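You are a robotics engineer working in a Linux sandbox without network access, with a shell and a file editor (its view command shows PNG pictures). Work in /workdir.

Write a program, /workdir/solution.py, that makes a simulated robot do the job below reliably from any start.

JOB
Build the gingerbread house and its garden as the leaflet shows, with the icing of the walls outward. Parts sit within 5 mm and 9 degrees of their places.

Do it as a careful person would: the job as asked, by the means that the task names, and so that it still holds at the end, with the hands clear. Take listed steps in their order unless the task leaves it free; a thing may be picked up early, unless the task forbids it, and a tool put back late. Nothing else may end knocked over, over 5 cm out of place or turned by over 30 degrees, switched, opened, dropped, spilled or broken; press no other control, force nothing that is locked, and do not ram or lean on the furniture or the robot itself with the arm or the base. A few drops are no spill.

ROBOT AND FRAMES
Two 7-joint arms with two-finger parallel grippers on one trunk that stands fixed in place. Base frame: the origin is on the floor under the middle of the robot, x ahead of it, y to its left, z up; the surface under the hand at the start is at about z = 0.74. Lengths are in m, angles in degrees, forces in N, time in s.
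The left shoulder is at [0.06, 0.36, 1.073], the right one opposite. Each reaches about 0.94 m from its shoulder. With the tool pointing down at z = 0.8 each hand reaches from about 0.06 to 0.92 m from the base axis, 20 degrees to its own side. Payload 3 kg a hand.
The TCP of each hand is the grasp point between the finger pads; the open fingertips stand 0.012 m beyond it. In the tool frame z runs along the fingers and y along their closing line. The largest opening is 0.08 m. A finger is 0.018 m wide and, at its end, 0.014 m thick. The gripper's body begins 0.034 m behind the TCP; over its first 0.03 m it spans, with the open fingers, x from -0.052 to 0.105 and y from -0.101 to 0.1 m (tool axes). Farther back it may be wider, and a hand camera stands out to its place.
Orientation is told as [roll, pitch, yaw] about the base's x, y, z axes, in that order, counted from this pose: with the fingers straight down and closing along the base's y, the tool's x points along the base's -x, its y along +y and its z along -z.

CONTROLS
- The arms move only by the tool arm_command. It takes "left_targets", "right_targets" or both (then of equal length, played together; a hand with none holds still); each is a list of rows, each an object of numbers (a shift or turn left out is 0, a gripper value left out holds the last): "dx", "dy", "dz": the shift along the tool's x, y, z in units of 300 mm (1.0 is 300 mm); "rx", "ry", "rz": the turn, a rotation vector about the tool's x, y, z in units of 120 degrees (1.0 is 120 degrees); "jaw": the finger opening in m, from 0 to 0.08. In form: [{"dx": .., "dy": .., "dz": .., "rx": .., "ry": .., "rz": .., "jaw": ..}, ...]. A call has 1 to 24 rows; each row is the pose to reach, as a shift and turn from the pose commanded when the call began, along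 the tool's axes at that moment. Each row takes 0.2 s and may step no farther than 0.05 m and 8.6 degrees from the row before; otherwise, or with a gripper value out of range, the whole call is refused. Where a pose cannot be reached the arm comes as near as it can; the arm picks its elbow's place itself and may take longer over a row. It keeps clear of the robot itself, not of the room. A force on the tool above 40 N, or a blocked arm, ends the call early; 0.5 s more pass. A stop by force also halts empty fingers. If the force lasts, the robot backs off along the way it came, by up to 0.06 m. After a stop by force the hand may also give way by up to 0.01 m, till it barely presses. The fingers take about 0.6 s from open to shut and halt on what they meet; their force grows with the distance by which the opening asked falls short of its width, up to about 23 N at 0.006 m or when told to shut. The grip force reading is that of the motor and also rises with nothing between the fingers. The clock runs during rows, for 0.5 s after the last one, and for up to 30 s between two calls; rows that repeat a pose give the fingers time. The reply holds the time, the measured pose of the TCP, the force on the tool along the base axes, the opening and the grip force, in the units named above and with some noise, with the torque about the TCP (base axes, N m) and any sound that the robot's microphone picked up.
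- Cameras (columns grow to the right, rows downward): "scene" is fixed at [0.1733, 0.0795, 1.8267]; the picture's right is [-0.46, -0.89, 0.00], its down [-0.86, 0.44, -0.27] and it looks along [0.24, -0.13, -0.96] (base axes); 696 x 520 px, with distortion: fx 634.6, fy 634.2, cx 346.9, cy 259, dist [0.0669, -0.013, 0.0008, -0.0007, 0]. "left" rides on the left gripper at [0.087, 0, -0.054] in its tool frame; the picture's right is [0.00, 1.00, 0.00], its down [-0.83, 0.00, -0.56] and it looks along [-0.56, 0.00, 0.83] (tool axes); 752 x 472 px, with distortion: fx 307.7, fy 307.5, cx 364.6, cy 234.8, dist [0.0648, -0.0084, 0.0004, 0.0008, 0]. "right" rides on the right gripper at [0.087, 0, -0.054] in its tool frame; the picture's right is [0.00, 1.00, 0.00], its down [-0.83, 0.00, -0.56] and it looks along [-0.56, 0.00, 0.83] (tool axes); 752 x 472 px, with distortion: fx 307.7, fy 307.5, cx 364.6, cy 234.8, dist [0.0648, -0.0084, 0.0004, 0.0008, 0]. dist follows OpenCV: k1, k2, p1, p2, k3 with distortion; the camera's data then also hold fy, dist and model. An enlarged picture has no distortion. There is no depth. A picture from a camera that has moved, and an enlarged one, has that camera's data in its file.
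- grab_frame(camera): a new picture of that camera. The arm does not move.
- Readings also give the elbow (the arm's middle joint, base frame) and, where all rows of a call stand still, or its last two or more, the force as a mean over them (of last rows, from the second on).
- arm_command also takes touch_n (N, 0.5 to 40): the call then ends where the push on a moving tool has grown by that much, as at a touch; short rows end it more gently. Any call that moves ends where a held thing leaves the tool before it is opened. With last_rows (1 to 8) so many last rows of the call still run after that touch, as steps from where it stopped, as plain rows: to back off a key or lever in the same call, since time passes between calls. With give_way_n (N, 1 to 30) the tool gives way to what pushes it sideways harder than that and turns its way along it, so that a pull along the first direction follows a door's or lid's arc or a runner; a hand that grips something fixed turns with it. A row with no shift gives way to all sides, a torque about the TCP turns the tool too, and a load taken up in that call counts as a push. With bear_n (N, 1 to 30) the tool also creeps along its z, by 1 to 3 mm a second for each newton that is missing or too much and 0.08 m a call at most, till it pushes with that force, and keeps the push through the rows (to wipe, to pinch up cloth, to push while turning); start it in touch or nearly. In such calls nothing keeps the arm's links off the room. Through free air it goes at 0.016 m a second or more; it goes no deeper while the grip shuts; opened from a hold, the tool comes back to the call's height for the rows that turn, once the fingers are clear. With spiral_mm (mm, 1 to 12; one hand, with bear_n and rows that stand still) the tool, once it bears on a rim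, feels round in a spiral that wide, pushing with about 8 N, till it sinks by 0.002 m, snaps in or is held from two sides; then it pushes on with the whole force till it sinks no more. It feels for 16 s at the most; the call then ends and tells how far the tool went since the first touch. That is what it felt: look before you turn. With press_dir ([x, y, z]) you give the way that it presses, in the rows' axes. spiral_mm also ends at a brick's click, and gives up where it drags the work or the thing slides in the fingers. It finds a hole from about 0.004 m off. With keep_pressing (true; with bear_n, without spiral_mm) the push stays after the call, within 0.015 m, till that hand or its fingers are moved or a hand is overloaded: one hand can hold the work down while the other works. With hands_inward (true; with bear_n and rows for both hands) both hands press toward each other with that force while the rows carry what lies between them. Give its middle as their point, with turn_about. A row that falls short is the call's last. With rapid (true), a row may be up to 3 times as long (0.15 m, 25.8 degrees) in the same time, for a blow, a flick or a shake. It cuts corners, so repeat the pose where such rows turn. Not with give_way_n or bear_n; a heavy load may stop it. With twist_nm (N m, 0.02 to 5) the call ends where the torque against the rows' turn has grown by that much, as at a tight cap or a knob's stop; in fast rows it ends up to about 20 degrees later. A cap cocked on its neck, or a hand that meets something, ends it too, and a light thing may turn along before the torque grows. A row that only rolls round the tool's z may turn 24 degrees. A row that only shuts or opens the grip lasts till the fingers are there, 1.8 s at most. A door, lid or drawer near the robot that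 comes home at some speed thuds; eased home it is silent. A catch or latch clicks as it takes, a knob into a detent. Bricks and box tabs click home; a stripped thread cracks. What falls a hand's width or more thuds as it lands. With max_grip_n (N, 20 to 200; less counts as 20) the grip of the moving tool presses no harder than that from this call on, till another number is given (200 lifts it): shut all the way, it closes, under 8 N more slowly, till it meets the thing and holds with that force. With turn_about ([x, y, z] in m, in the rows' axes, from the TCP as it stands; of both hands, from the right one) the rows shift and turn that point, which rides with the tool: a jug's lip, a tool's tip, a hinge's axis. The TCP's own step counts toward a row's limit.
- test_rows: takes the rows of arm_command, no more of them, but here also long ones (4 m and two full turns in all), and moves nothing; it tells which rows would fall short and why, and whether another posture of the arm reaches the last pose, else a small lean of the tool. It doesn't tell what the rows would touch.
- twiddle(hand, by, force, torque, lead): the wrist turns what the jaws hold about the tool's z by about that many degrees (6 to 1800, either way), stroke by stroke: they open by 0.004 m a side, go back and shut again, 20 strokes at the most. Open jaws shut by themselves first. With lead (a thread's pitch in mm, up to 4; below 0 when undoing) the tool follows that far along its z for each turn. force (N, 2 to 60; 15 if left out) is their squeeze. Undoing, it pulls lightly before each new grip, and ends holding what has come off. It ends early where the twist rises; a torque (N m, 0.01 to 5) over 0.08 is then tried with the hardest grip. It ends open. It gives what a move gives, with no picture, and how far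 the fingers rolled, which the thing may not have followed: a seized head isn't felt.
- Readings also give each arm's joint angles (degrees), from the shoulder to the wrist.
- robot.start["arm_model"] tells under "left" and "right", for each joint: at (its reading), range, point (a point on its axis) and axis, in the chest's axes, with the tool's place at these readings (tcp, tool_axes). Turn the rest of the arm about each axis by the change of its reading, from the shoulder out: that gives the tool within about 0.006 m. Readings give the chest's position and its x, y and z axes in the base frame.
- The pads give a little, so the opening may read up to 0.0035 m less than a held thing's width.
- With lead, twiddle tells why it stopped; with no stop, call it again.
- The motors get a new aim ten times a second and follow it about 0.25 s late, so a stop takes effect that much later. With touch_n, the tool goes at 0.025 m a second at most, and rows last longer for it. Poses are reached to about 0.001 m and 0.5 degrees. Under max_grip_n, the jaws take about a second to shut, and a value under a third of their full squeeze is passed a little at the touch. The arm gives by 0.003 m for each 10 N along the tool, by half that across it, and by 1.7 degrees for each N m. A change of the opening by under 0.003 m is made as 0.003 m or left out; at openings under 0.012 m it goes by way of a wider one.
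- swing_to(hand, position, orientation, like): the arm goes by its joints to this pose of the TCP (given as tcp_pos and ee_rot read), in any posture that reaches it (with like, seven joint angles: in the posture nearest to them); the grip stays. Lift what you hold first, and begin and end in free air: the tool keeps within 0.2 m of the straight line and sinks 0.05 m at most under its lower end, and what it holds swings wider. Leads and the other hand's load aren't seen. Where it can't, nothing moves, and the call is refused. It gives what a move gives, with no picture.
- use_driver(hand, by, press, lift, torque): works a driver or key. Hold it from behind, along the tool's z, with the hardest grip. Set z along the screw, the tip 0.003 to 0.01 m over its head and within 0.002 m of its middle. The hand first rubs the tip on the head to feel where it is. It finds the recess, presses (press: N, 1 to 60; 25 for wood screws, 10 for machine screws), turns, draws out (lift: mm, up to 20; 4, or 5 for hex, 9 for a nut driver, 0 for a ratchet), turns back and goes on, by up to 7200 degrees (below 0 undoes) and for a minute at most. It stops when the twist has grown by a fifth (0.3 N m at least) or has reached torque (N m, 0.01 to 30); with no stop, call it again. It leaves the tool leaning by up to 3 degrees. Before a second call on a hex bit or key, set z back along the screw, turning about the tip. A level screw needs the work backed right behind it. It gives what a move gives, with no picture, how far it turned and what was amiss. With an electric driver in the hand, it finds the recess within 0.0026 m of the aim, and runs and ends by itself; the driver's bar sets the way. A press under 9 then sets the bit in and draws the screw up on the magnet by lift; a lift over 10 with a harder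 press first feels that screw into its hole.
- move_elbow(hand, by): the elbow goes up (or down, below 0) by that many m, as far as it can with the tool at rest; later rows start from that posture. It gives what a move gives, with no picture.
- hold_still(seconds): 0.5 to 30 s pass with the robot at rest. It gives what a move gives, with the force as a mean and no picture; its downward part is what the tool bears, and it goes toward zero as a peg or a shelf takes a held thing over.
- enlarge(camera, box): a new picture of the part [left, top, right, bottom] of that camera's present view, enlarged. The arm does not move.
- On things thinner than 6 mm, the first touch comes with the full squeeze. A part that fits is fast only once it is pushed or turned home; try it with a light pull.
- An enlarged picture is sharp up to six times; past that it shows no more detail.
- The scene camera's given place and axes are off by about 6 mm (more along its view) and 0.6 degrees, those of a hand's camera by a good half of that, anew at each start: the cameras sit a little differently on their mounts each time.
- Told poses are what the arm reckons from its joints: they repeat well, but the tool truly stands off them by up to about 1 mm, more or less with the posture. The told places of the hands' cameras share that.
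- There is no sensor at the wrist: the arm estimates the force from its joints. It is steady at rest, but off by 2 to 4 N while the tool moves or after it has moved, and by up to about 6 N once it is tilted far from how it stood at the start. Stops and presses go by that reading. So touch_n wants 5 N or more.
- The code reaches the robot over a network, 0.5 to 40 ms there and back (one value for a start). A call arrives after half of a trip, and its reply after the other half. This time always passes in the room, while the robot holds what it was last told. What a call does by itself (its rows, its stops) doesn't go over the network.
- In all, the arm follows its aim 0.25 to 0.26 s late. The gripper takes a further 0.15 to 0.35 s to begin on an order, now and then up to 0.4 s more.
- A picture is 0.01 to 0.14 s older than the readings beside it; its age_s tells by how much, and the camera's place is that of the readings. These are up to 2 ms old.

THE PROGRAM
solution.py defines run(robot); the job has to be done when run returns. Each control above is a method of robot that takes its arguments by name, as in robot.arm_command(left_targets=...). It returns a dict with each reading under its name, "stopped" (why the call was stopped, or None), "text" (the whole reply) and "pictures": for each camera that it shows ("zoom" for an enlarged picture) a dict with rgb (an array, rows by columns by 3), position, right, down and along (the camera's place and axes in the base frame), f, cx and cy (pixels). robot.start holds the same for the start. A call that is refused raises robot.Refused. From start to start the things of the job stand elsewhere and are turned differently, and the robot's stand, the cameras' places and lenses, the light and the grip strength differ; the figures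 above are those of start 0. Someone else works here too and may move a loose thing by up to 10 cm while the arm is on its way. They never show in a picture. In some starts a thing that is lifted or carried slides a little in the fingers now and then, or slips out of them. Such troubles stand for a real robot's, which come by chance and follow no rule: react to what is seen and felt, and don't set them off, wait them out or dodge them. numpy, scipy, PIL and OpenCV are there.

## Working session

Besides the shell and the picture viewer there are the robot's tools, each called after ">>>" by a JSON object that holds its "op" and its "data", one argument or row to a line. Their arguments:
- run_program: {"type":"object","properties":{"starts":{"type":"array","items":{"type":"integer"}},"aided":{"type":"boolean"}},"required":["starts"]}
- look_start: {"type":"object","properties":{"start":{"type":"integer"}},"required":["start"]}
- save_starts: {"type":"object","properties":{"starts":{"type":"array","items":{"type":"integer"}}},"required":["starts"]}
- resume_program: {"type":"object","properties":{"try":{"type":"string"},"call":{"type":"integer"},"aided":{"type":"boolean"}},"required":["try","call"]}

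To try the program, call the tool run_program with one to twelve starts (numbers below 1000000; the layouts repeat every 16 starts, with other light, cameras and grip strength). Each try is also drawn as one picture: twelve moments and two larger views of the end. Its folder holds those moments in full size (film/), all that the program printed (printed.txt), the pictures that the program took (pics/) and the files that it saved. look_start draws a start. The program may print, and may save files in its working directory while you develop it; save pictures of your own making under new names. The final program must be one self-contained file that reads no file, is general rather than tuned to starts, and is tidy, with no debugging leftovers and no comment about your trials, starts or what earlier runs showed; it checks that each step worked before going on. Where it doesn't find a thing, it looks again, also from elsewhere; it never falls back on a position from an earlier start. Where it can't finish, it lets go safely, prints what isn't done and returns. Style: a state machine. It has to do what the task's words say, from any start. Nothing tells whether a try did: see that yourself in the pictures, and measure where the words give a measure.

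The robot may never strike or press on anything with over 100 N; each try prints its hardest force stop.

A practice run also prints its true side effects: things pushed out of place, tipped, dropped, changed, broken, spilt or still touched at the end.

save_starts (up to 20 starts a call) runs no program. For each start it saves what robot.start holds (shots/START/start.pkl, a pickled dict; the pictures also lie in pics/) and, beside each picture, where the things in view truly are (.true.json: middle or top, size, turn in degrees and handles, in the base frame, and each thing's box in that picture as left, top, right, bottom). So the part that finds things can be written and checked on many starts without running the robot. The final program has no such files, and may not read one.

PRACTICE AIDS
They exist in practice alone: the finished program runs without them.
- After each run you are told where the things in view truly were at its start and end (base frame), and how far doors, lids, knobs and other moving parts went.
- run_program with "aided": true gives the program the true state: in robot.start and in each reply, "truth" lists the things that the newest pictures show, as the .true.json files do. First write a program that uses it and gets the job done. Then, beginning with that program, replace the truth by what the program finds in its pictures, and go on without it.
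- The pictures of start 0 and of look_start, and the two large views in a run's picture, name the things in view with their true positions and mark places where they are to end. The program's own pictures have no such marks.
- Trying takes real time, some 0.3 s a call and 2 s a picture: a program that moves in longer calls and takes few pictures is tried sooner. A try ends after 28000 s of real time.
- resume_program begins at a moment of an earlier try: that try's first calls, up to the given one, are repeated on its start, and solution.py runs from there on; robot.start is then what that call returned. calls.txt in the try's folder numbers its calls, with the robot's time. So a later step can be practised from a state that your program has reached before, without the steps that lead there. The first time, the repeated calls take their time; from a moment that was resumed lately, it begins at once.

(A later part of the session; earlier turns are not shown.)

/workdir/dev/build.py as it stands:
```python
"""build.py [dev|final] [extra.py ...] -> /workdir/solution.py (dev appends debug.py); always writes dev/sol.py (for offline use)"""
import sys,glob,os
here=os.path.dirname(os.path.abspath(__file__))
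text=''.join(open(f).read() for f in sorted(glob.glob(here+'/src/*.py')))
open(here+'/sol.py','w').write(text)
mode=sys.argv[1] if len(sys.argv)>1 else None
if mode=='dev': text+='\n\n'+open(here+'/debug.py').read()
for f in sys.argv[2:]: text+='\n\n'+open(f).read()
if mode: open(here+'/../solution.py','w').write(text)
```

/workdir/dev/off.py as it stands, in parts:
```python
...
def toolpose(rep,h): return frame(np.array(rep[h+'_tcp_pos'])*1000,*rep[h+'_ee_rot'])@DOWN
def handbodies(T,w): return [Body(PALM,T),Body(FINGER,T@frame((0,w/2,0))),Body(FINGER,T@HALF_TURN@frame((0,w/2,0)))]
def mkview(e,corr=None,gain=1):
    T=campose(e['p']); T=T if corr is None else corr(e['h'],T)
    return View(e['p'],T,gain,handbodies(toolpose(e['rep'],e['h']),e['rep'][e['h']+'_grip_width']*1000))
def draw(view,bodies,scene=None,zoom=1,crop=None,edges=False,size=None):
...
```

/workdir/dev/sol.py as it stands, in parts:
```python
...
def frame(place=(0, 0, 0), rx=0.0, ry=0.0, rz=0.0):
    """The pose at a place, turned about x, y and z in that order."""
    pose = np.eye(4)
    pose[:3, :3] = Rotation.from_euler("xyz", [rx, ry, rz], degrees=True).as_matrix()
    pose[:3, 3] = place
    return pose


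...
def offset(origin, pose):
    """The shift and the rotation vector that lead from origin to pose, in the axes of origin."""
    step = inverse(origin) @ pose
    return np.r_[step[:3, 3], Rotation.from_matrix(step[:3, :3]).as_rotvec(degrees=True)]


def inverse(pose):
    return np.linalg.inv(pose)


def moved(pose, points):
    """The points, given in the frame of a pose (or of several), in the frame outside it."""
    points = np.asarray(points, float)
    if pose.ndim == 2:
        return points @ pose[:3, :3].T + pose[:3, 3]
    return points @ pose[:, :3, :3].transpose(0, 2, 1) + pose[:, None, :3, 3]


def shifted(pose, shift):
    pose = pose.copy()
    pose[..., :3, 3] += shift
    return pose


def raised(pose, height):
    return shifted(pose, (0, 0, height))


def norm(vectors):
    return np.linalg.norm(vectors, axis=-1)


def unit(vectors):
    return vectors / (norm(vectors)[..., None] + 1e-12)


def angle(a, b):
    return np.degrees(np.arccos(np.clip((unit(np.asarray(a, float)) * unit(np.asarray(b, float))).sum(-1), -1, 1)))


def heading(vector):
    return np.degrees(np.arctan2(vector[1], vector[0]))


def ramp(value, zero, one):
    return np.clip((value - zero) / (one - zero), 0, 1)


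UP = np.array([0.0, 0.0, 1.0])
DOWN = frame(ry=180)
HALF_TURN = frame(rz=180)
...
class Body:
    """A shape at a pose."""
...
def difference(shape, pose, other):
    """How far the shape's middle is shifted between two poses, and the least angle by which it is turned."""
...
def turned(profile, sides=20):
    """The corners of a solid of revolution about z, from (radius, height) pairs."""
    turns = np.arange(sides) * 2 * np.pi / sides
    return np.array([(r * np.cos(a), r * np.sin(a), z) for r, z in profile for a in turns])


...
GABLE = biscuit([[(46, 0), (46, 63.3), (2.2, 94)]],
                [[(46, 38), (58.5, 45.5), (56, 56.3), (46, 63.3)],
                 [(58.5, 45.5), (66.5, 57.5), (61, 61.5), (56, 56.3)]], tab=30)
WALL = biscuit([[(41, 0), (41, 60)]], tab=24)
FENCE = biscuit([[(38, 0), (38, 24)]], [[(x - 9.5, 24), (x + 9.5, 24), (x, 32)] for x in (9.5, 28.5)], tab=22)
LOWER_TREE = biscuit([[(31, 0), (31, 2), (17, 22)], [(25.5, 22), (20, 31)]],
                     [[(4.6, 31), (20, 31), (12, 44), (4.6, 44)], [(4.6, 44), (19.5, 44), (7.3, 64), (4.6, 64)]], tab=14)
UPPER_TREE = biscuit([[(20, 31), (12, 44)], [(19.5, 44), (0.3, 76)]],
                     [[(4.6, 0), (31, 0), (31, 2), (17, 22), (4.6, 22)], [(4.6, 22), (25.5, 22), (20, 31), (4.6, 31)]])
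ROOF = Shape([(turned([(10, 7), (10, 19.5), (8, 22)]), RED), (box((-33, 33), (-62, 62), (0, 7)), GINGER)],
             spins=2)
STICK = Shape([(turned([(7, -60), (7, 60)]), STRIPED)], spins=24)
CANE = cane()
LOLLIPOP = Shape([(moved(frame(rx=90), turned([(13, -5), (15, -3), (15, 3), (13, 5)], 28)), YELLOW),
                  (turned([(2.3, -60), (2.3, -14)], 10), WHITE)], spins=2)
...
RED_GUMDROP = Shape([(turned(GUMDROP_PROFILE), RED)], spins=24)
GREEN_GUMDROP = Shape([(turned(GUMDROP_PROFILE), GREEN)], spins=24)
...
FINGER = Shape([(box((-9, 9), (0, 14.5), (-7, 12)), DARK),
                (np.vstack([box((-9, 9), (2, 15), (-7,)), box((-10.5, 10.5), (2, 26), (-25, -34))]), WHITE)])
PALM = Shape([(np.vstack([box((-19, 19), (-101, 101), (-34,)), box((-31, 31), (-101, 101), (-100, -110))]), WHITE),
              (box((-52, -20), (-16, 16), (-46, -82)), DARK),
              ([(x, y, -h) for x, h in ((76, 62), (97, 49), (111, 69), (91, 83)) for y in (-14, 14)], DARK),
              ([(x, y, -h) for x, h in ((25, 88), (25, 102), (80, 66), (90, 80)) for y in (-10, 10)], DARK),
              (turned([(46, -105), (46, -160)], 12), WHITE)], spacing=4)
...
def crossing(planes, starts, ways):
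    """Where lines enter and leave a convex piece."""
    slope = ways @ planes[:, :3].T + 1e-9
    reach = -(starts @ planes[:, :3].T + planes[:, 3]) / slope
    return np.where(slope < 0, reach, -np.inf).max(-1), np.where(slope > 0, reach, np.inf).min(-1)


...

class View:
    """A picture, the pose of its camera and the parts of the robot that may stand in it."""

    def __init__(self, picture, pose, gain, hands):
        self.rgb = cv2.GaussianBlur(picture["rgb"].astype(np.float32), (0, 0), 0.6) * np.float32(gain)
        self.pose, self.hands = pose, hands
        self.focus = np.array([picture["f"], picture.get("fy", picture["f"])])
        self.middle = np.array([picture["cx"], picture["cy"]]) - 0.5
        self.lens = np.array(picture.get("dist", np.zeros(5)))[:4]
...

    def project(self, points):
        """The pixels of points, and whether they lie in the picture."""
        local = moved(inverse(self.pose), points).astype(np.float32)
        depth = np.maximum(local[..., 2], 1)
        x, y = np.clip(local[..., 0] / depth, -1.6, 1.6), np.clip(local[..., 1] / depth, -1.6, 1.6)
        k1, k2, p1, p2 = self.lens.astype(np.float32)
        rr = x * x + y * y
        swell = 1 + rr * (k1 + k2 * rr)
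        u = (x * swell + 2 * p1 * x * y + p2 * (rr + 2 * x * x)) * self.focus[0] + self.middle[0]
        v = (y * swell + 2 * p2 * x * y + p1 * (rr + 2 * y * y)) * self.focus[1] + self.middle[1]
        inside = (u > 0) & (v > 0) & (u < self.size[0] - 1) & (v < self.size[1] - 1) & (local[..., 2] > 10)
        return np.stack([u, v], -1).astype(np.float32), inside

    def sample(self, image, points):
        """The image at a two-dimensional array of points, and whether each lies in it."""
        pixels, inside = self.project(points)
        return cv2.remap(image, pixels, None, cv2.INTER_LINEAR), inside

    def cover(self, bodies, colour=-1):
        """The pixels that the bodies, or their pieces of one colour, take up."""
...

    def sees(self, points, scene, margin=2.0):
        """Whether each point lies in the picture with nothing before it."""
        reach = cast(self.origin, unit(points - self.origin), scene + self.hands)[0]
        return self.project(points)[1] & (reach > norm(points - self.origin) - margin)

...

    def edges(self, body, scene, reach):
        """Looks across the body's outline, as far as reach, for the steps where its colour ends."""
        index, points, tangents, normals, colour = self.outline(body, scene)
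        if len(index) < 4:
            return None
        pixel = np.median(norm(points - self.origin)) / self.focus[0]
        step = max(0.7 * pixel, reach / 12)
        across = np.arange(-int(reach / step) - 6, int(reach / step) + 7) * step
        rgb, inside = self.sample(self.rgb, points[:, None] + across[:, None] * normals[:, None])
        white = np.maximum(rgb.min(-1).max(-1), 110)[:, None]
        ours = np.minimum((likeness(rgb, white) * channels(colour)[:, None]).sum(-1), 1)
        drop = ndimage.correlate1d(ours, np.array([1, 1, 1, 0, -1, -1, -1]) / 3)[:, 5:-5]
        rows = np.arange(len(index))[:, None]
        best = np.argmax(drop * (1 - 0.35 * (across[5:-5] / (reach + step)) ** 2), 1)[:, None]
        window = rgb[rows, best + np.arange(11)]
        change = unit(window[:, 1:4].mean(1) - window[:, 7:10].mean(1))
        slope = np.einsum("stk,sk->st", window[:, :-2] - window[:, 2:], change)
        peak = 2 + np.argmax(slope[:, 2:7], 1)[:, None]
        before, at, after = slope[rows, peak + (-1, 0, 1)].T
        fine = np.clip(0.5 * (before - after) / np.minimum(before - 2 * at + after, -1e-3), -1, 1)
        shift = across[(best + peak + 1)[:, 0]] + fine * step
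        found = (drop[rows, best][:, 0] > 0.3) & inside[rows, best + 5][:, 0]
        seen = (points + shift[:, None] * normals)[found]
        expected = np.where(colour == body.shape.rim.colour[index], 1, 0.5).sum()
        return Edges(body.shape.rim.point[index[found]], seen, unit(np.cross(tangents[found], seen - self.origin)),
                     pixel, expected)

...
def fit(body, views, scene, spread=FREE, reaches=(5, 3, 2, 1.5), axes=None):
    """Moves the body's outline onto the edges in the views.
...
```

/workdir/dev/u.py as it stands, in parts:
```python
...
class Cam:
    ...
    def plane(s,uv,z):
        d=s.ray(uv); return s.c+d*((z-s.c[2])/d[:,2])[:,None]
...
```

```bash
cd /workdir/dev; python - <<'E'
p='src/30_vision.py'; t=open(p).read()
a=t.index("class View:"); b=t.index("    def project(self")
t=t[:a]+'''class Camera:
    """A camera at a pose, with the lens told in one of its pictures and the hands that may stand in its view."""

    def __init__(self, picture, pose, hands):
        self.pose, self.hands = pose, hands
        self.focus = np.array([picture["f"], picture.get("fy", picture["f"])])
        self.middle = np.array([picture["cx"], picture["cy"]]) - 0.5
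        self.lens = np.array(picture.get("dist", np.zeros(5)))[:4]
        self.size = np.array(picture["rgb"].shape[1::-1])

    @property
    def origin(self):
        return self.pose[:3, 3]

'''+t[b:]
a=t.index("    def sample(self"); b=t.index("    def sees(self"); block=t[a:b]; t=t[:a]+t[b:]
t=t.replace("    def edges(self, body",'''
class View(Camera):
    """A camera with its picture."""

    def __init__(self, picture, pose, hands, gain):
        super().__init__(picture, pose, hands)
        self.rgb = cv2.GaussianBlur(picture["rgb"].astype(np.float32), (0, 0), 0.6) * np.float32(gain)
        self.maps = {}

'''+block+"    def edges(self, body")
t=t.replace('''        drop = ndimage''','''        ours = ndimage.grey_closing(ours, size=(1, int(3 / step) | 1))
        drop = ndimage''')
open(p,'w').write(t)
p='off.py'; t=open(p).read()
t=t.replace("View(e['p'],T,gain,handbodies(toolpose(e['rep'],e['h']),e['rep'][e['h']+'_grip_width']*1000))","View(e['p'],T,handbodies(toolpose(e['rep'],e['h']),e['rep'][e['h']+'_grip_width']*1000),gain)")
open(p,'w').write(t)
E
cat > src/40_parts.py <<'E'


# ---------------------------------------------------------------------------------------- parts

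Hold = namedtuple("Hold", "tool width cost")
Kind = namedtuple("Kind", "name shape holds spins depth drops rests")
Step = namedtuple("Step", "kind goal entry_turn", defaults=(0,))


def holds(shape, width, places, tilts=(0,), plane=np.eye(4), contact=None):
    """Poses of the tool in the part's frame, closing along the y of the plane.

    Places are (x, z, cost) in that plane.  With a line of contact, a hold costs more the less of it the pads cover.
    """
    found = []
    for (x, z, cost), tilt, side in itertools.product(places, tilts, (np.eye(4), HALF_TURN)):
        tool = plane @ frame((x, 0, z), ry=tilt) @ DOWN @ side
        covered = 12.0
        if contact is not None:
            line = moved(inverse(tool) @ plane, np.linspace(*contact, 21))
            covered = ((np.abs(line[:, 0]) < 8.5) & (np.abs(line[:, 2] - 2.5) < 9)).mean() * norm(line[0] - line[-1])
        skin = moved(inverse(tool), shape.skin)
        room = min((skin @ planes[:, :3].T + planes[:, 3]).max(1).min() for planes in PALM.planes)
        if covered > 3.5 and room > 5:
            found.append(Hold(tool, width, cost + 2.5 * ramp(covered, 10, 3)))
    return found


def gumdrop_kind(name, shape):
    places = [(x, z, 0.3 * (x != 0)) for x in (-7, 0, 7) for z in (10, 15, 18, 21)]
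    grips = [hold for tilt in (0, 20, 35, 42, 48, 55, 70, 90) for hold in holds(
        shape, 17.5, [place for place in places if (place[0] == 0 or place[0] > 0 and tilt > 30)], (tilt,),
        contact=((0, 0, 1), (0, 0, 16)))]
    return Kind(name, shape, grips, shape.spins, 8, ((1.5, 0), (3.5, 0.3), (5.5, 1.5)),
                (frame(), frame((0, 0, 9), ry=91.8), frame((0, 0, 20), ry=180)))


ONE_WAY = np.eye(4)[None]
SLOT_DROPS = ((1.5, 0), (5, 0.3), (8, 0.8))
LYING_PLATE = (frame((0, 0, 4), rx=90), frame((0, 0, 4), rx=-90))


def plate_kind(name, shape, heights, tilts=(0,), spins=ONE_WAY, depth=13, drops=SLOT_DROPS):
    places = [(0, z, 0.4 * rank) for rank, z in enumerate(heights)]
    return Kind(name, shape, holds(shape, 8, places, tilts), spins, depth, drops, LYING_PLATE)


FRONT_GABLE = plate_kind("front gable", GABLE, (70, 76), (0, 15, -15))
BACK_GABLE = FRONT_GABLE._replace(name="back gable")
SIDE_WALL = plate_kind("side wall", WALL, (44, 48, 52))
TREE_FOOT = plate_kind("lower tree half", LOWER_TREE, (38, 42, 48), (0, 15, -15), LOWER_TREE.spins)
TREE_TOP = plate_kind("upper tree half", UPPER_TREE, (62, 65, 68, 71, 74), (0, 15, -15), UPPER_TREE.spins, 33,
                      ((5, 0), (9, 0.2), (13, 0.4), (17, 0.8), (21, 1.5)))
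FENCE_PANEL = plate_kind("fence", FENCE, (18, 22, 26, 29, 32), (0, 15, -15, 30, -30, 45, -45))
ROOF_PANEL = Kind("roof panel", ROOF, holds(ROOF, 20, [(0, 22, 0)]) + holds(ROOF, 20, [(0, 22, 1)], plane=frame(rz=90)),
                  ROOF.spins, 0, ((1.0, 0),), (frame(),))
SUGAR_STICK = Kind("sugar stick", STICK,
                   holds(STICK, 14, [(x, z, cost + abs(z) / 20) for x, cost in ((6, 0), (7.5, 1)) for z in (0, -20, 20)], (90,)),
                   STICK.spins, 0, ((2.5, 0), (3.5, 0.5), (4.5, 1.5)), (frame((0, 0, 7), ry=90),))
CANDY_CANE = Kind("candy cane", CANE, holds(CANE, 9.8, [(4, 48, 0), (6, 53, 0.3), (8, 58, 0.8)], (0, 15, -15, 30, -30)),
                  ONE_WAY, 14, SLOT_DROPS, (frame((0, 0, 4.9), rx=90), frame((0, 0, 4.9), rx=-90)))
LOLLY = Kind("lollipop", LOLLIPOP,
             holds(LOLLIPOP, 10, [(0, 3, 0), (4, 4, 0.3), (-4, 4, 0.3)], (0, 20, -20, 35, -35, 50, -50, 65, -65, 80, -80))
             + [hold for sign in (1, -1) for hold in holds(
                 LOLLIPOP, 30, [(sign * x, z, 0) for x, z in ((0, 0), (8, 0), (10.5, 0), (10.5, 3), (12, 0), (12, 3))],
                 [sign * tilt for tilt in (35, 45, 52, 60, 90)], frame(rz=90), ((-5, 0, 0), (5, 0, 0)))],
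             LOLLIPOP.spins, 14, SLOT_DROPS, (frame((0, 0, 5), rx=90), frame((0, 0, 15), ry=77.7)))
RED_DROP = gumdrop_kind("red gumdrop", RED_GUMDROP)
GREEN_DROP = gumdrop_kind("green gumdrop", GREEN_GUMDROP)

# The steps of the leaflet, in the base's frame: x to the right as seen from the garden, y to the back.
# The icing of a plate is on its -y face.  A side wall comes down askew, since it only just fits between the gables.
STEPS = [Step(FRONT_GABLE, frame((0, -16, 0))), Step(BACK_GABLE, frame((0, 76, 0), rz=180)),
         Step(SIDE_WALL, frame((42, 30, 0), rz=90), 28), Step(SIDE_WALL, frame((-42, 30, 0), rz=-90), 28),
         Step(ROOF_PANEL, frame((-28.2, 30, 75.7), ry=-35)), Step(ROOF_PANEL, frame((28.2, 30, 75.7), ry=35)),
         Step(SUGAR_STICK, frame((0, 30, 104.5), rx=90)),
         Step(TREE_FOOT, frame((108, 44, 0))), Step(TREE_FOOT, frame((-108, 44, 0))),
         Step(TREE_TOP, frame((108, 44, 0), rz=90)), Step(TREE_TOP, frame((-108, 44, 0), rz=90)),
         Step(LOLLY, frame((-116, -38, 46))),
         Step(CANDY_CANE, frame((-62, -52, 0), rz=180)), Step(CANDY_CANE, frame((62, -52, 0))),
         Step(RED_DROP, frame((-21, -52, -8))), Step(GREEN_DROP, frame((21, -52, -8))),
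         Step(GREEN_DROP, frame((-21, -90, -8))), Step(RED_DROP, frame((21, -90, -8))),
         Step(FENCE_PANEL, frame((98, -90, 0))), Step(FENCE_PANEL, frame((-98, -90, 0)))]

# Where the kit keeps its parts, in the frames of the rack and of the board.  Parts with no place lie loose.
RACK_PARTS = [(FRONT_GABLE, frame((42, 55, 0))), (BACK_GABLE, frame((-42, 110, 0))),
              (TREE_TOP, frame((70, 110, -14))), (TREE_TOP, frame((-70, 55, -14)))]
RACK_PARTS += [(kind, frame((x, y, 0))) for kind, y in ((SIDE_WALL, 0), (TREE_FOOT, -55), (FENCE_PANEL, -110))
               for x in (53, -53)]
BOARD_PARTS = [(CANDY_CANE, frame((-80, -65.5, 0), ry=3)), (CANDY_CANE, frame((56, -65.5, 0), ry=3)),
               (ROOF_PANEL, None), (ROOF_PANEL, None), (SUGAR_STICK, None), (LOLLY, frame((0, -65.5, 46))),
               (RED_DROP, None), (RED_DROP, None), (GREEN_DROP, None), (GREEN_DROP, None)]


class Part(Body):
    """A part of the kit: where it is believed to be, the slab that it stands in and the step that it has done."""

    def __init__(self, kind, slab, home):
        super().__init__(kind.shape)
        self.kind, self.slab, self.home, self.step = kind, slab, home, None


def refine(kind, pose, views, scene, floor):
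    """The best fit of a loose part near a pose; where the part could rest flat on the ground, that is preferred."""
    shape = kind.shape
    best = fit(Body(shape, pose), views, scene)
    centre, tried = moved(best.pose, shape.centre), []
    reach = 181 if shape.radius < 20 else 25
    options = [frame(rz=yaw) @ rest for rest in kind.rests for yaw in range(0, 360, 5)]
    scores = [(best.quality - 0.04, best)]
    for rest in sorted(options, key=lambda option: difference(shape, option, best.pose)[1]):
        if difference(shape, rest, best.pose)[1] < reach and all(difference(shape, rest, old)[1] > 40 for old in tried):
            tried.append(rest)
            middle = moved(rest, shape.centre)
            rest = shifted(rest, np.r_[centre[:2] - middle[:2], floor(centre[None])[0]])
            if abs(rest[2, 3] - tried[-1][2, 3] + middle[2] - centre[2]) < 7:
                found = fit(Body(shape, rest), views, scene, (5, 5, 0.6, 0.3, 0.3, 25), (4, 3, 2, 1.5),
                            frame(moved(rest, shape.centre)))
                scores.append((found.quality - 0.03 * (rest[2, 2] < -0.9), found))
    return max(scores, key=lambda pair: pair[0])[1]
E
cat > src/50_arm.py <<'E'


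# ----------------------------------------------------------------------------------------- arms

class Setback(Exception):
    """A step did not go as planned."""


class Chain:
    """The joints of an arm: where they put the tool, and which of their angles put it at a pose."""

    EASE = np.array([0, 10, 0, 110, 0, 65, -45.0])
    GIVE = np.array([100, 80, 80, 80, 110, 90, 170.0])
    SEEDS = np.array([(q3 / -2, 15, q3, 110, q5, 65, q7) for q3, q5 in ((0, 0), (50, -70), (-50, 70), (30, 70), (-30, -70))
                      for q7 in (-160, -45, 70)])

    def __init__(self, model, chest):
        self.zero = np.array(model["at"])
        self.low, self.high = np.array(model["range"]).T
        self.axes = unit(np.array(model["axis"])) @ chest[:3, :3].T
        self.points = moved(chest, 1000 * np.array(model["point"]))
        self.tool = chest @ told_pose(model["tcp"], model["tool_axes"])
        self.crosses = np.cross(np.eye(3), self.axes[:, None])

    def forward(self, joints):
        """The tool's poses, and the points and axes of the joints, for rows of joint angles."""
        turns = np.radians(joints - self.zero)[..., None, None]
        turns = np.eye(3) + np.sin(turns) * self.crosses + (1 - np.cos(turns)) * (self.crosses @ self.crosses)
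        pose, points, axes = np.tile(np.eye(4), (len(joints), 1, 1)), [], []
        for k in range(7):
            points.append(pose[:, :3, :3] @ self.points[k] + pose[:, :3, 3])
            axes.append(pose[:, :3, :3] @ self.axes[k])
            pose[:, :3, :3] = pose[:, :3, :3] @ turns[:, k]
            pose[:, :3, 3] = points[k] - pose[:, :3, :3] @ self.points[k]
        return pose @ self.tool, np.stack(points, 1), np.stack(axes, 1)

    def strain(self, joints):
        """How awkward each posture is."""
        room = np.minimum(joints - self.low, self.high - joints)
        return (((joints - self.EASE) / self.GIVE) ** 2 + 3 * ramp(room, 28, 0) ** 2).sum(-1)

    def solve(self, goal, joints, relax):
        """Steers rows of joint angles to the pose, easing their strain if told to; also tells which got there."""
        for left in range(30 if relax else 10, -1, -1):
            pose, points, axes = self.forward(joints)
            slopes = np.concatenate([np.cross(axes, pose[:, None, :3, 3] - points) / 300, axes], 2)
            miss = np.c_[(goal[:3, 3] - pose[:, :3, 3]) / 300,
                         Rotation.from_matrix(goal[:3, :3] @ pose[:, :3, :3].transpose(0, 2, 1)).as_rotvec()]
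            square = slopes.transpose(0, 2, 1) @ slopes
            drift = np.zeros_like(joints)
            if relax and left > 4:
                nudge = np.eye(7) * 0.5
                drift = np.clip(6 * (self.strain(joints[:, None] - nudge) - self.strain(joints[:, None] + nudge)), -0.2, 0.2)
            step = np.linalg.solve(square + 0.002 * np.eye(6), miss[..., None] - slopes.transpose(0, 2, 1) @ drift[..., None])
            step = np.degrees((slopes @ step)[..., 0] + drift)
            joints = np.clip(joints + step / np.maximum(np.abs(step).max(1, keepdims=True) / 25, 1), self.low + 3, self.high - 3)
        return joints, (norm(miss) < 0.004) & (np.linalg.eigvalsh(square)[:, 0] > 0.07 ** 2)

    def follow(self, joints, goal):
        """The posture that an arm would come to on a straight way to the goal, or None."""
        joints, reached = self.solve(goal, joints[None], False)
        return joints[0] if reached[0] else None

    def spheres(self, joints):
        """Balls that hold the arm from the elbow to the flange, as centres for each posture, and radii."""
        pose, points, _ = self.forward(joints)
        elbow, wrist = points[:, 3], points[:, 4]
        centres = [elbow + share * (wrist - elbow) for share in (0, 0.25, 0.5, 0.75, 1)]
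        centres = np.concatenate([np.stack(centres, 1), moved(pose, [(0, 0, -215), (0, 0, -150)])], 1)
        return centres, np.array([95, 95, 80, 75, 72, 62, 60.0])


def told_pose(position, axes):
    pose = frame(1000 * np.array(position))
    pose[:3, :3] = Rotation.from_matrix(np.array(axes).T).as_matrix()
    return pose


def hand_bodies(tool, opening):
    return [Body(PALM, tool)] + [Body(FINGER, tool @ side @ frame((0, opening / 2, 0))) for side in (np.eye(4), HALF_TURN)]


class Rig:
    """The robot, its latest readings and its two arms."""

    def __init__(self, robot):
        self.robot, self.readings = robot, robot.start
        self.arms = [Arm(self, "left"), Arm(self, "right")]

    def call(self, control, **arguments):
        try:
            reply = getattr(self.robot, control)(**arguments)
        except self.robot.Refused as refusal:
            raise Setback(f"{control} was refused: {refusal}") from refusal
        if "left_tcp_pos" in reply:
            self.readings = reply
        return reply

    def hands(self):
        return [body for arm in self.arms for body in hand_bodies(arm.tool, arm.opening)]


class Arm:
    """One arm with its gripper and its camera."""

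    def __init__(self, rig, name):
        self.rig, self.name, self.side = rig, name, 1 if name == "left" else -1
        start = rig.readings
        self.chain = Chain(start["arm_model"][name], told_pose(start["chest position"], start["chest axes"]))
        self.picture = start["pictures"][name]
        self.shift, self.gain = np.zeros(3), np.ones(3)
        self.mount = inverse(self.tool) @ told_pose(self.picture["position"],
                                                    [self.picture[axis] for axis in ("right", "down", "along")])

    def reading(self, name):
        return np.array(self.rig.readings[f"{self.name}_{name}"], float)

    @property
    def tool(self):
        return frame(1000 * self.reading("tcp_pos") + self.shift, *self.reading("ee_rot")) @ DOWN

    @property
    def joints(self):
        return self.reading("joint angles")

    @property
    def opening(self):
        return 1000 * float(self.reading("grip_width"))

    @property
    def other(self):
        return self.rig.arms[self.side > 0]

    def command(self, rows, **options):
        return self.rig.call("arm_command", **{f"{self.name}_targets": rows}, **options)["stopped"]

    def grip(self, opening):
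        self.command([{"jaw": float(np.clip(opening, 0, 80)) / 1000}] * 3)

    def rows(self, goal, pace, lead=None):
        """The rows of a straight move to the goal; with a lead, the first row goes to that pose."""
        first, last = np.zeros(6) if lead is None else offset(self.tool, lead), offset(self.tool, goal)
        count = int(np.ceil(max(norm((last - first)[:3]) / pace, norm((last - first)[3:]) / 6, 1)))
        steps = np.linspace(first, last, count + 1)[lead is None:] / (300, 300, 300, 120, 120, 120)
        return [dict(zip(("dx", "dy", "dz", "rx", "ry", "rz"), step.tolist())) for step in steps]

    def glide(self, goal, pace=20.0, touch=None, lead=None):
        """Moves straight to the goal, by pace in each row.  Returns whether it got there without a stop."""
        for _ in range(8):
            rows = self.rows(goal, pace, lead)
            if self.command(rows[:24], **({"touch_n": touch} if touch else {})):
                return False
            if len(rows) <= 24:
                break
            lead = None
        miss = offset(self.tool, goal)
        return norm(miss[:3]) < 5 and norm(miss[3:]) < 3

    def move(self, goal, pace=20.0, touch=None):
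        """Like glide, where the way should be free."""
        if not self.glide(goal, pace, touch):
            raise Setback(f"the {self.name} hand was held up")

    def swing(self, goal, joints):
        turn = Rotation.from_matrix((goal @ DOWN)[:3, :3]).as_euler("xyz", degrees=True)
        reply = self.rig.call("swing_to", hand=self.name, position=((goal[:3, 3] - self.shift) / 1000).tolist(),
                              orientation=turn.tolist(), like=joints.tolist())
        if reply["stopped"]:
            raise Setback(f"the {self.name} arm was stopped: {reply['stopped']}")

    def camera(self, tool):
        """The camera as it would stand with the tool at a pose."""
        return Camera(self.picture, tool @ self.mount,
                      hand_bodies(tool, self.opening) + hand_bodies(self.other.tool, self.other.opening))

    def look(self, point=None, radius=None):
        """Takes a picture; with a point, an enlarged one that shows the given radius round it."""
        self.rig.call("hold_still", seconds=0.5)
        camera, picture = self.camera(self.tool), None
        if point is not None:
            half = max(radius * camera.focus[0] / norm(point - camera.origin), camera.size[1] / 8)
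            half = half * camera.size / camera.size[1]
            if half[1] < camera.size[1] / 2.6:
                middle = np.clip(camera.project(point)[0], half, camera.size - half)
                window = np.r_[middle - half, middle + half].astype(int).tolist()
                picture = self.rig.call("enlarge", camera=self.name, box=window)["pictures"]["zoom"]
        picture = picture or self.rig.call("grab_frame", camera=self.name)["pictures"][self.name]
        return View(picture, camera.pose, camera.hands, self.gain)
E
cat > src/60_plan.py <<'E'


# ------------------------------------------------------------------------------------- planning

class Relief:
    """The height of the scene over each square millimetre.  A hand clear of it is also clear on its way up."""

    CORNER, SIZE = np.array([100, -850]), (1700, 950)
    MARGINS = (0.6, 1, 2, 3, 5, 8, 24)

    def __init__(self, bodies, table):
        height = np.full(self.SIZE, table, np.float32)
        for body in bodies:
            for corners, planes in zip(body.shape.pieces, body.shape.planes):
                corners = moved(body.pose, corners)[:, :2] - self.CORNER
                (x0, y0), (x1, y1) = np.clip([corners.min(0), corners.max(0) + 2], 0, self.SIZE[::-1]).astype(int)
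                x, y = np.meshgrid(np.arange(x0, x1) + self.CORNER[0], np.arange(y0, y1) + self.CORNER[1])
                enter, leave = crossing(planes, moved(inverse(body.pose), np.stack([x, y, 0 * x], -1)), body.pose[2, :3])
                height[y0:y1, x0:x1] = np.maximum(height[y0:y1, x0:x1], np.where(enter < leave, leave, 0))
        self.levels, grown = [], 0
        for margin in self.MARGINS:
            for _ in range(grown, int(margin)):
                grown += 1
                height = cv2.dilate(height, cv2.getStructuringElement(cv2.MORPH_RECT if grown % 2 == 0 else cv2.MORPH_CROSS, (3, 3)))
            self.levels.append(height.ravel())

    def clearance(self, points, most=8):
        """For each set of points, the margin by which it stands clear; below zero where it does not."""
        cells = np.clip(points[..., :2] - self.CORNER + 0.5, 0, np.subtract(self.SIZE[::-1], 1)).astype(int)
        cells = cells[..., 1] * self.SIZE[1] + cells[..., 0]
        return np.max([np.minimum((points[..., 2] - level[cells]).min(-1), margin)
                       for margin, level in zip(self.MARGINS, self.levels) if margin <= most], 0)

    def hand_clearance(self, tools, opening):
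        """The same for a hand at each of some poses; its body needs more room than its fingers."""
        fingers = np.vstack([moved(body.pose, FINGER.skin) for body in hand_bodies(np.eye(4), opening)[1:]])
        room = self.clearance(moved(tools, np.vstack([fingers[::6], PALM.corners])), 0.6)
        free = room > 0
        if free.any():
            room[free] = np.minimum(self.clearance(moved(tools[free], fingers)),
                                    self.clearance(moved(tools[free], PALM.skin)) * 1.25 - 2)
        return room


def tightness(room):
    """The cost of passing things at this distance."""
    return np.where(room >= 0.9, 6 / np.maximum(room, 0.9) - 0.75, np.inf)


def backed_off(tool, distance=18.0):
    """The tool drawn back from a grip, as steeply as the open fingers allow."""
    closing = tool[..., :3, 1]
    return shifted(tool, distance * unit(UP - closing * closing[..., 2:]))


Stance = namedtuple("Stance", "cost tool gap drop joints")
Plan = namedtuple("Plan", "cost arm hold pick target")


class Planner:
    """Chooses postures, grips, ways and viewpoints for an arm among the things of a scene."""

    BALL = unit(np.vstack([turned([(1, 0), (0.8, -0.6), (0.4, -0.9)], 8), -UP]))
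    HAND = np.array([(0, -65, -70), (0, 0, -70), (0, 65, -70), (85, 0, -65), (0, 0, 0), (0, 0, 55.0)])
    LIFTS = (0, 35, 70, 110, 160, 220, 290)

    def __init__(self, arm, relief):
        self.arm, self.chain, self.relief, self.known = arm, arm.chain, relief, {}

    def hand_points(self, load=None):
        points = [moved(body.pose, body.shape.skin[::2]) for body in hand_bodies(np.eye(4), self.arm.opening)]
        return np.vstack(points + ([] if load is None else [load]))

    def outline(self, chain, joints):
        """The balls of an arm and of its hand."""
        centres, radii = chain.spheres(joints)
        return (np.concatenate([centres, moved(chain.forward(joints)[0], self.HAND)], 1),
                np.r_[radii, 55, 55, 55, 35, 55, 55])

    def arm_clear(self, joints, of_other=False):
        """Whether the arm in each posture keeps off the scene and the trunk, and if asked off the other arm."""
        centres, radii = self.outline(self.chain, joints)
        points = (centres[:, :7, None] + radii[:7, None, None] * self.BALL).reshape(len(joints), -1, 3)
        clear = self.relief.clearance(points) >= 8
        clear &= (norm(centres[..., :2]) - radii > 130).all(1) & (centres[:, 4:, 0] - radii[4:] > 110).all(1)
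        if of_other:
            others, sizes = self.outline(self.arm.other.chain, self.arm.other.joints[None])
            clear &= (norm(centres[:, :, None] - others[0]) - radii[:, None] - sizes > 25).all((1, 2))
        return clear

    def posture(self, tool, lift=0.0, of_other=False):
        """The cost and the joint angles of the best posture for the pose from which the tool can also rise, or None."""
        joints, reached = self.chain.solve(tool, np.vstack([self.chain.SEEDS, self.arm.joints]), True)
        joints = joints[reached & self.arm_clear(joints, of_other)]
        costs = self.chain.strain(joints) + norm(joints - self.arm.joints) / 400
        for k in np.argsort(costs)[:4]:
            above = self.chain.follow(joints[k], raised(tool, lift)) if lift else joints[k]
            if above is not None:
                return costs[k] + max(self.chain.strain(above) - self.chain.strain(joints[k]), 0), joints[k]
        return None

    def stances(self, tools, width, drops, turn=None):
        """The ways to stand at these poses of the tool with the fingers open, the cheapest first."""
        tools, found = tools[(tools[:, 2, 2] < -0.35) & (np.abs(tools[:, 2, 1]) < 0.62)], []
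        for (drop, drop_cost), (gap, gap_cost) in itertools.product(drops, ((7, 0), (4, 0.4), (2.5, 1.2))):
            if not len(tools):
                break
            poses = raised(tools, drop)
            room = self.relief.hand_clearance(poses, width + 2 * gap)
            askew = (np.abs(tools[:, 2, 1]) > 0.08) & (room > 0)
            if askew.any():
                room[askew] = np.minimum(room[askew], self.relief.hand_clearance(backed_off(poses[askew]), width + 2 * gap))
            if turn is not None:
                room = np.minimum(room, self.relief.hand_clearance(turn @ tools, width))
            costs = tightness(room) + drop_cost + gap_cost + (angle(tools[:, :3, 2], -UP) / 50) ** 2
            found += [Stance(cost, tool, gap, drop, None) for cost, tool in zip(costs, tools) if np.isfinite(cost)]
        return sorted(found, key=lambda stance: stance.cost)

    def best_stance(self, stances, bound=np.inf):
        """The stance that is cheapest with its posture counted, or None."""
        best = None
        for stance in stances:
            if stance.cost >= (best.cost if best else bound):
                break
            key = tuple(np.round(np.r_[stance.tool[:3, :3].ravel() * 12, stance.tool[:3, 3] / 60]))
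            if key not in self.known:
                self.known[key] = self.posture(raised(stance.tool, stance.drop), 90)
            if self.known[key]:
                cost = stance.cost + 0.5 * self.known[key][0]
                if cost < (best.cost if best else bound):
                    best = stance._replace(cost=cost, joints=self.known[key][1])
        return best

    def plan(self, kind, pose, target, bound=np.inf, avoid=()):
        """The cheapest way to take a part from its pose to a target with one grip, or None."""
        options, best = [], None
        picks = levelled(kind, pose) @ kind.spins
        for hold in kind.holds:
            pick = [stance for stance in self.stances(picks @ hold.tool, hold.width, ((0, 0),))
                    if all(norm(offset(stance.tool, other) * (1, 1, 1, 0.3, 0.3, 0.3)) > 3 for other in avoid)]
            place = self.placings(kind, hold.tool, hold.width, target) if pick else []
            if place:
                options.append((hold.cost + pick[0].cost + place[0].cost, hold, pick, place))
        for least, hold, pick, place in sorted(options, key=lambda option: option[0]):
            if least >= bound:
                break
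            pick = self.best_stance(pick, bound - hold.cost - place[0].cost)
            place = pick and self.best_stance(place, bound - hold.cost - pick.cost)
            if place:
                bound = hold.cost + pick.cost + place.cost
                best = Plan(bound, self.arm, hold, pick, target)
        return best

    def placings(self, kind, grip, width, target):
        """The stances for setting down a part that is held with the tool at grip in its frame."""
        tools = levelled(kind, target.pose) @ kind.spins @ grip
        return self.stances(tools, width, target.drops, target.entry if target.turn else None)

    def way(self, goal, joints, load):
        """How far to rise first, and the postures before and after a swing that ends over the goal; or None."""
        points = self.hand_points(load)

        def ends(tool, start):
            for lift in self.LIFTS:
                start = self.chain.follow(start, raised(tool, lift)) if lift else start
                if start is None:
                    return
                if self.relief.clearance(moved(raised(tool, lift), points), 24) >= 18:
                    yield lift, start

        here = self.chain.forward(self.arm.joints[None])[0][0]
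        pairs = itertools.product(ends(here, self.arm.joints), ends(goal, joints))
        for (rise, start), (_, end) in sorted(pairs, key=lambda pair: pair[0][0] + pair[1][0]):
            path = np.linspace(start, end, 5 + int(np.abs(end - start).max() / 2.5))
            tools = self.chain.forward(path)[0]
            if (self.relief.clearance(moved(tools, points), 24) >= 15).all() and self.arm_clear(path, True)[1:].all():
                return rise, start, end
        return None

    def legs(self, start, end):
        """The postures at which to break a swing so that the tool keeps near straight lines."""
        places = self.chain.forward(np.linspace(start, end, 9))[0][:, :3, 3]
        bow = norm(places - np.linspace(places[0], places[-1], 9)).max()
        if bow < 110 and places[:, 2].min() > places[[0, -1], 2].min() - 25 and np.abs(end - start).max() < 130:
            return [end]
        return self.legs(start, (start + end) / 2) + self.legs((start + end) / 2, end)

    def travel(self, goal, joints, load=None):
        """Brings the tool to the goal: up, across by a swing of the joints, and down."""
        way = self.way(goal, joints, load)
        if way is None:
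            ready = frame((430, 330 * self.arm.side, 1130)) @ DOWN
            posture = self.posture(ready, of_other=True)
            if not posture or norm(offset(self.arm.tool, ready)) < 20 or not self.way(ready, posture[1], load):
                raise Setback(f"no free way for the {self.arm.name} arm")
            self.travel(ready, posture[1], load)
            return self.travel(goal, joints, load)
        rise, start, end = way
        if rise:
            self.arm.move(raised(self.arm.tool, rise))
        for posture in self.legs(start, end):
            self.arm.swing(self.chain.forward(posture[None])[0][0], posture)
        if norm(offset(self.arm.tool, goal)) > 6:
            self.arm.move(goal, 5.0, touch=12)

    def go(self, tool, load=None):
        """Travels to a pose in the best posture for it."""
        posture = self.posture(tool, of_other=True)
        if not posture:
            raise Setback(f"the {self.arm.name} arm does not reach a pose")
        self.travel(tool, posture[1], load)

    def aimed(self, point, distance, yaw, slant):
        """The tool's pose at which its camera looks at the point, from a slant off the vertical."""
        tool = frame(ry=angle(self.arm.mount[:3, 2], UP) - slant, rz=yaw) @ DOWN
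        camera = tool @ self.arm.mount
        return shifted(tool, point - distance * camera[:3, 2] - camera[:3, 3])

    def viewpoints(self, point, distances, slants, worth, yaws=range(0, 360, 30)):
        """Reachable poses for a look at the point, with their postures, the best first by what each camera is worth."""
        tools = np.array([self.aimed(point, *choice) for choice in itertools.product(distances, yaws, slants)])
        tools = tools[self.relief.clearance(moved(tools, self.hand_points()), 24) >= 20]
        costs = [norm(tool[:3, 3] - point) / 250 - worth(self.arm.camera(tool)) for tool in tools]
        found = []
        for k in np.argsort(costs):
            if len(found) > 2 and costs[k] > found[0][0]:
                break
            if posture := self.posture(tools[k], of_other=True):
                found = sorted(found + [(costs[k] + 0.25 * posture[0], tools[k], posture[1])], key=lambda entry: entry[0])
        return [entry[1:] for entry in found]

    def visit(self, viewpoints):
        """Travels to the first of the viewpoints to which there is a way."""
        for tool, joints in viewpoints[:5]:
            try:
                return self.travel(tool, joints)
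            except Setback:
                continue
        raise Setback(f"no viewpoint for the {self.arm.name} camera")


def levelled(kind, pose):
    """The pose; of a round part, the one of its equal poses in which its y axis lies level."""
    if len(kind.spins) <= 2 or abs(pose[2, 2]) > 0.99:
        return pose
    return pose @ frame(rz=heading(pose[2, :2]))


class Target:
    """Where a part is to be set down: its pose there, how deep it goes in and from which heights it may be let go."""

    def __init__(self, pose, depth, drops, turn=0, step=None):
        self.pose, self.depth, self.drops, self.turn, self.step = pose, depth, drops, turn, step

    @property
    def entry(self):
        """The motion that lifts the part from its place to where it is turned straight on its way down."""
        middle = frame(self.pose[:3, 3])
        return raised(middle @ frame(rz=self.turn), self.depth + 12) @ inverse(middle)
E
python build.py; time python -c "
from sol import *
for k in [FRONT_GABLE,SIDE_WALL,TREE_FOOT,TREE_TOP,FENCE_PANEL,ROOF_PANEL,SUGAR_STICK,CANDY_CANE,LOLLY,RED_DROP]: print(k.name,len(k.holds),len(k.shape.skin))
print(len(PALM.skin),len(FINGER.skin))
"
```

```text
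front gable 12 545
side wall 6 349
lower tree half 18 395
upper tree half 30 352
fence 66 315
roof panel 4 702
sugar stick 12 606
candy cane 30 490
lollipop 182 348
red gumdrop 112 218
2731 219
real	0m1.267s
user	0m1.314s
sys	0m0.065s
```

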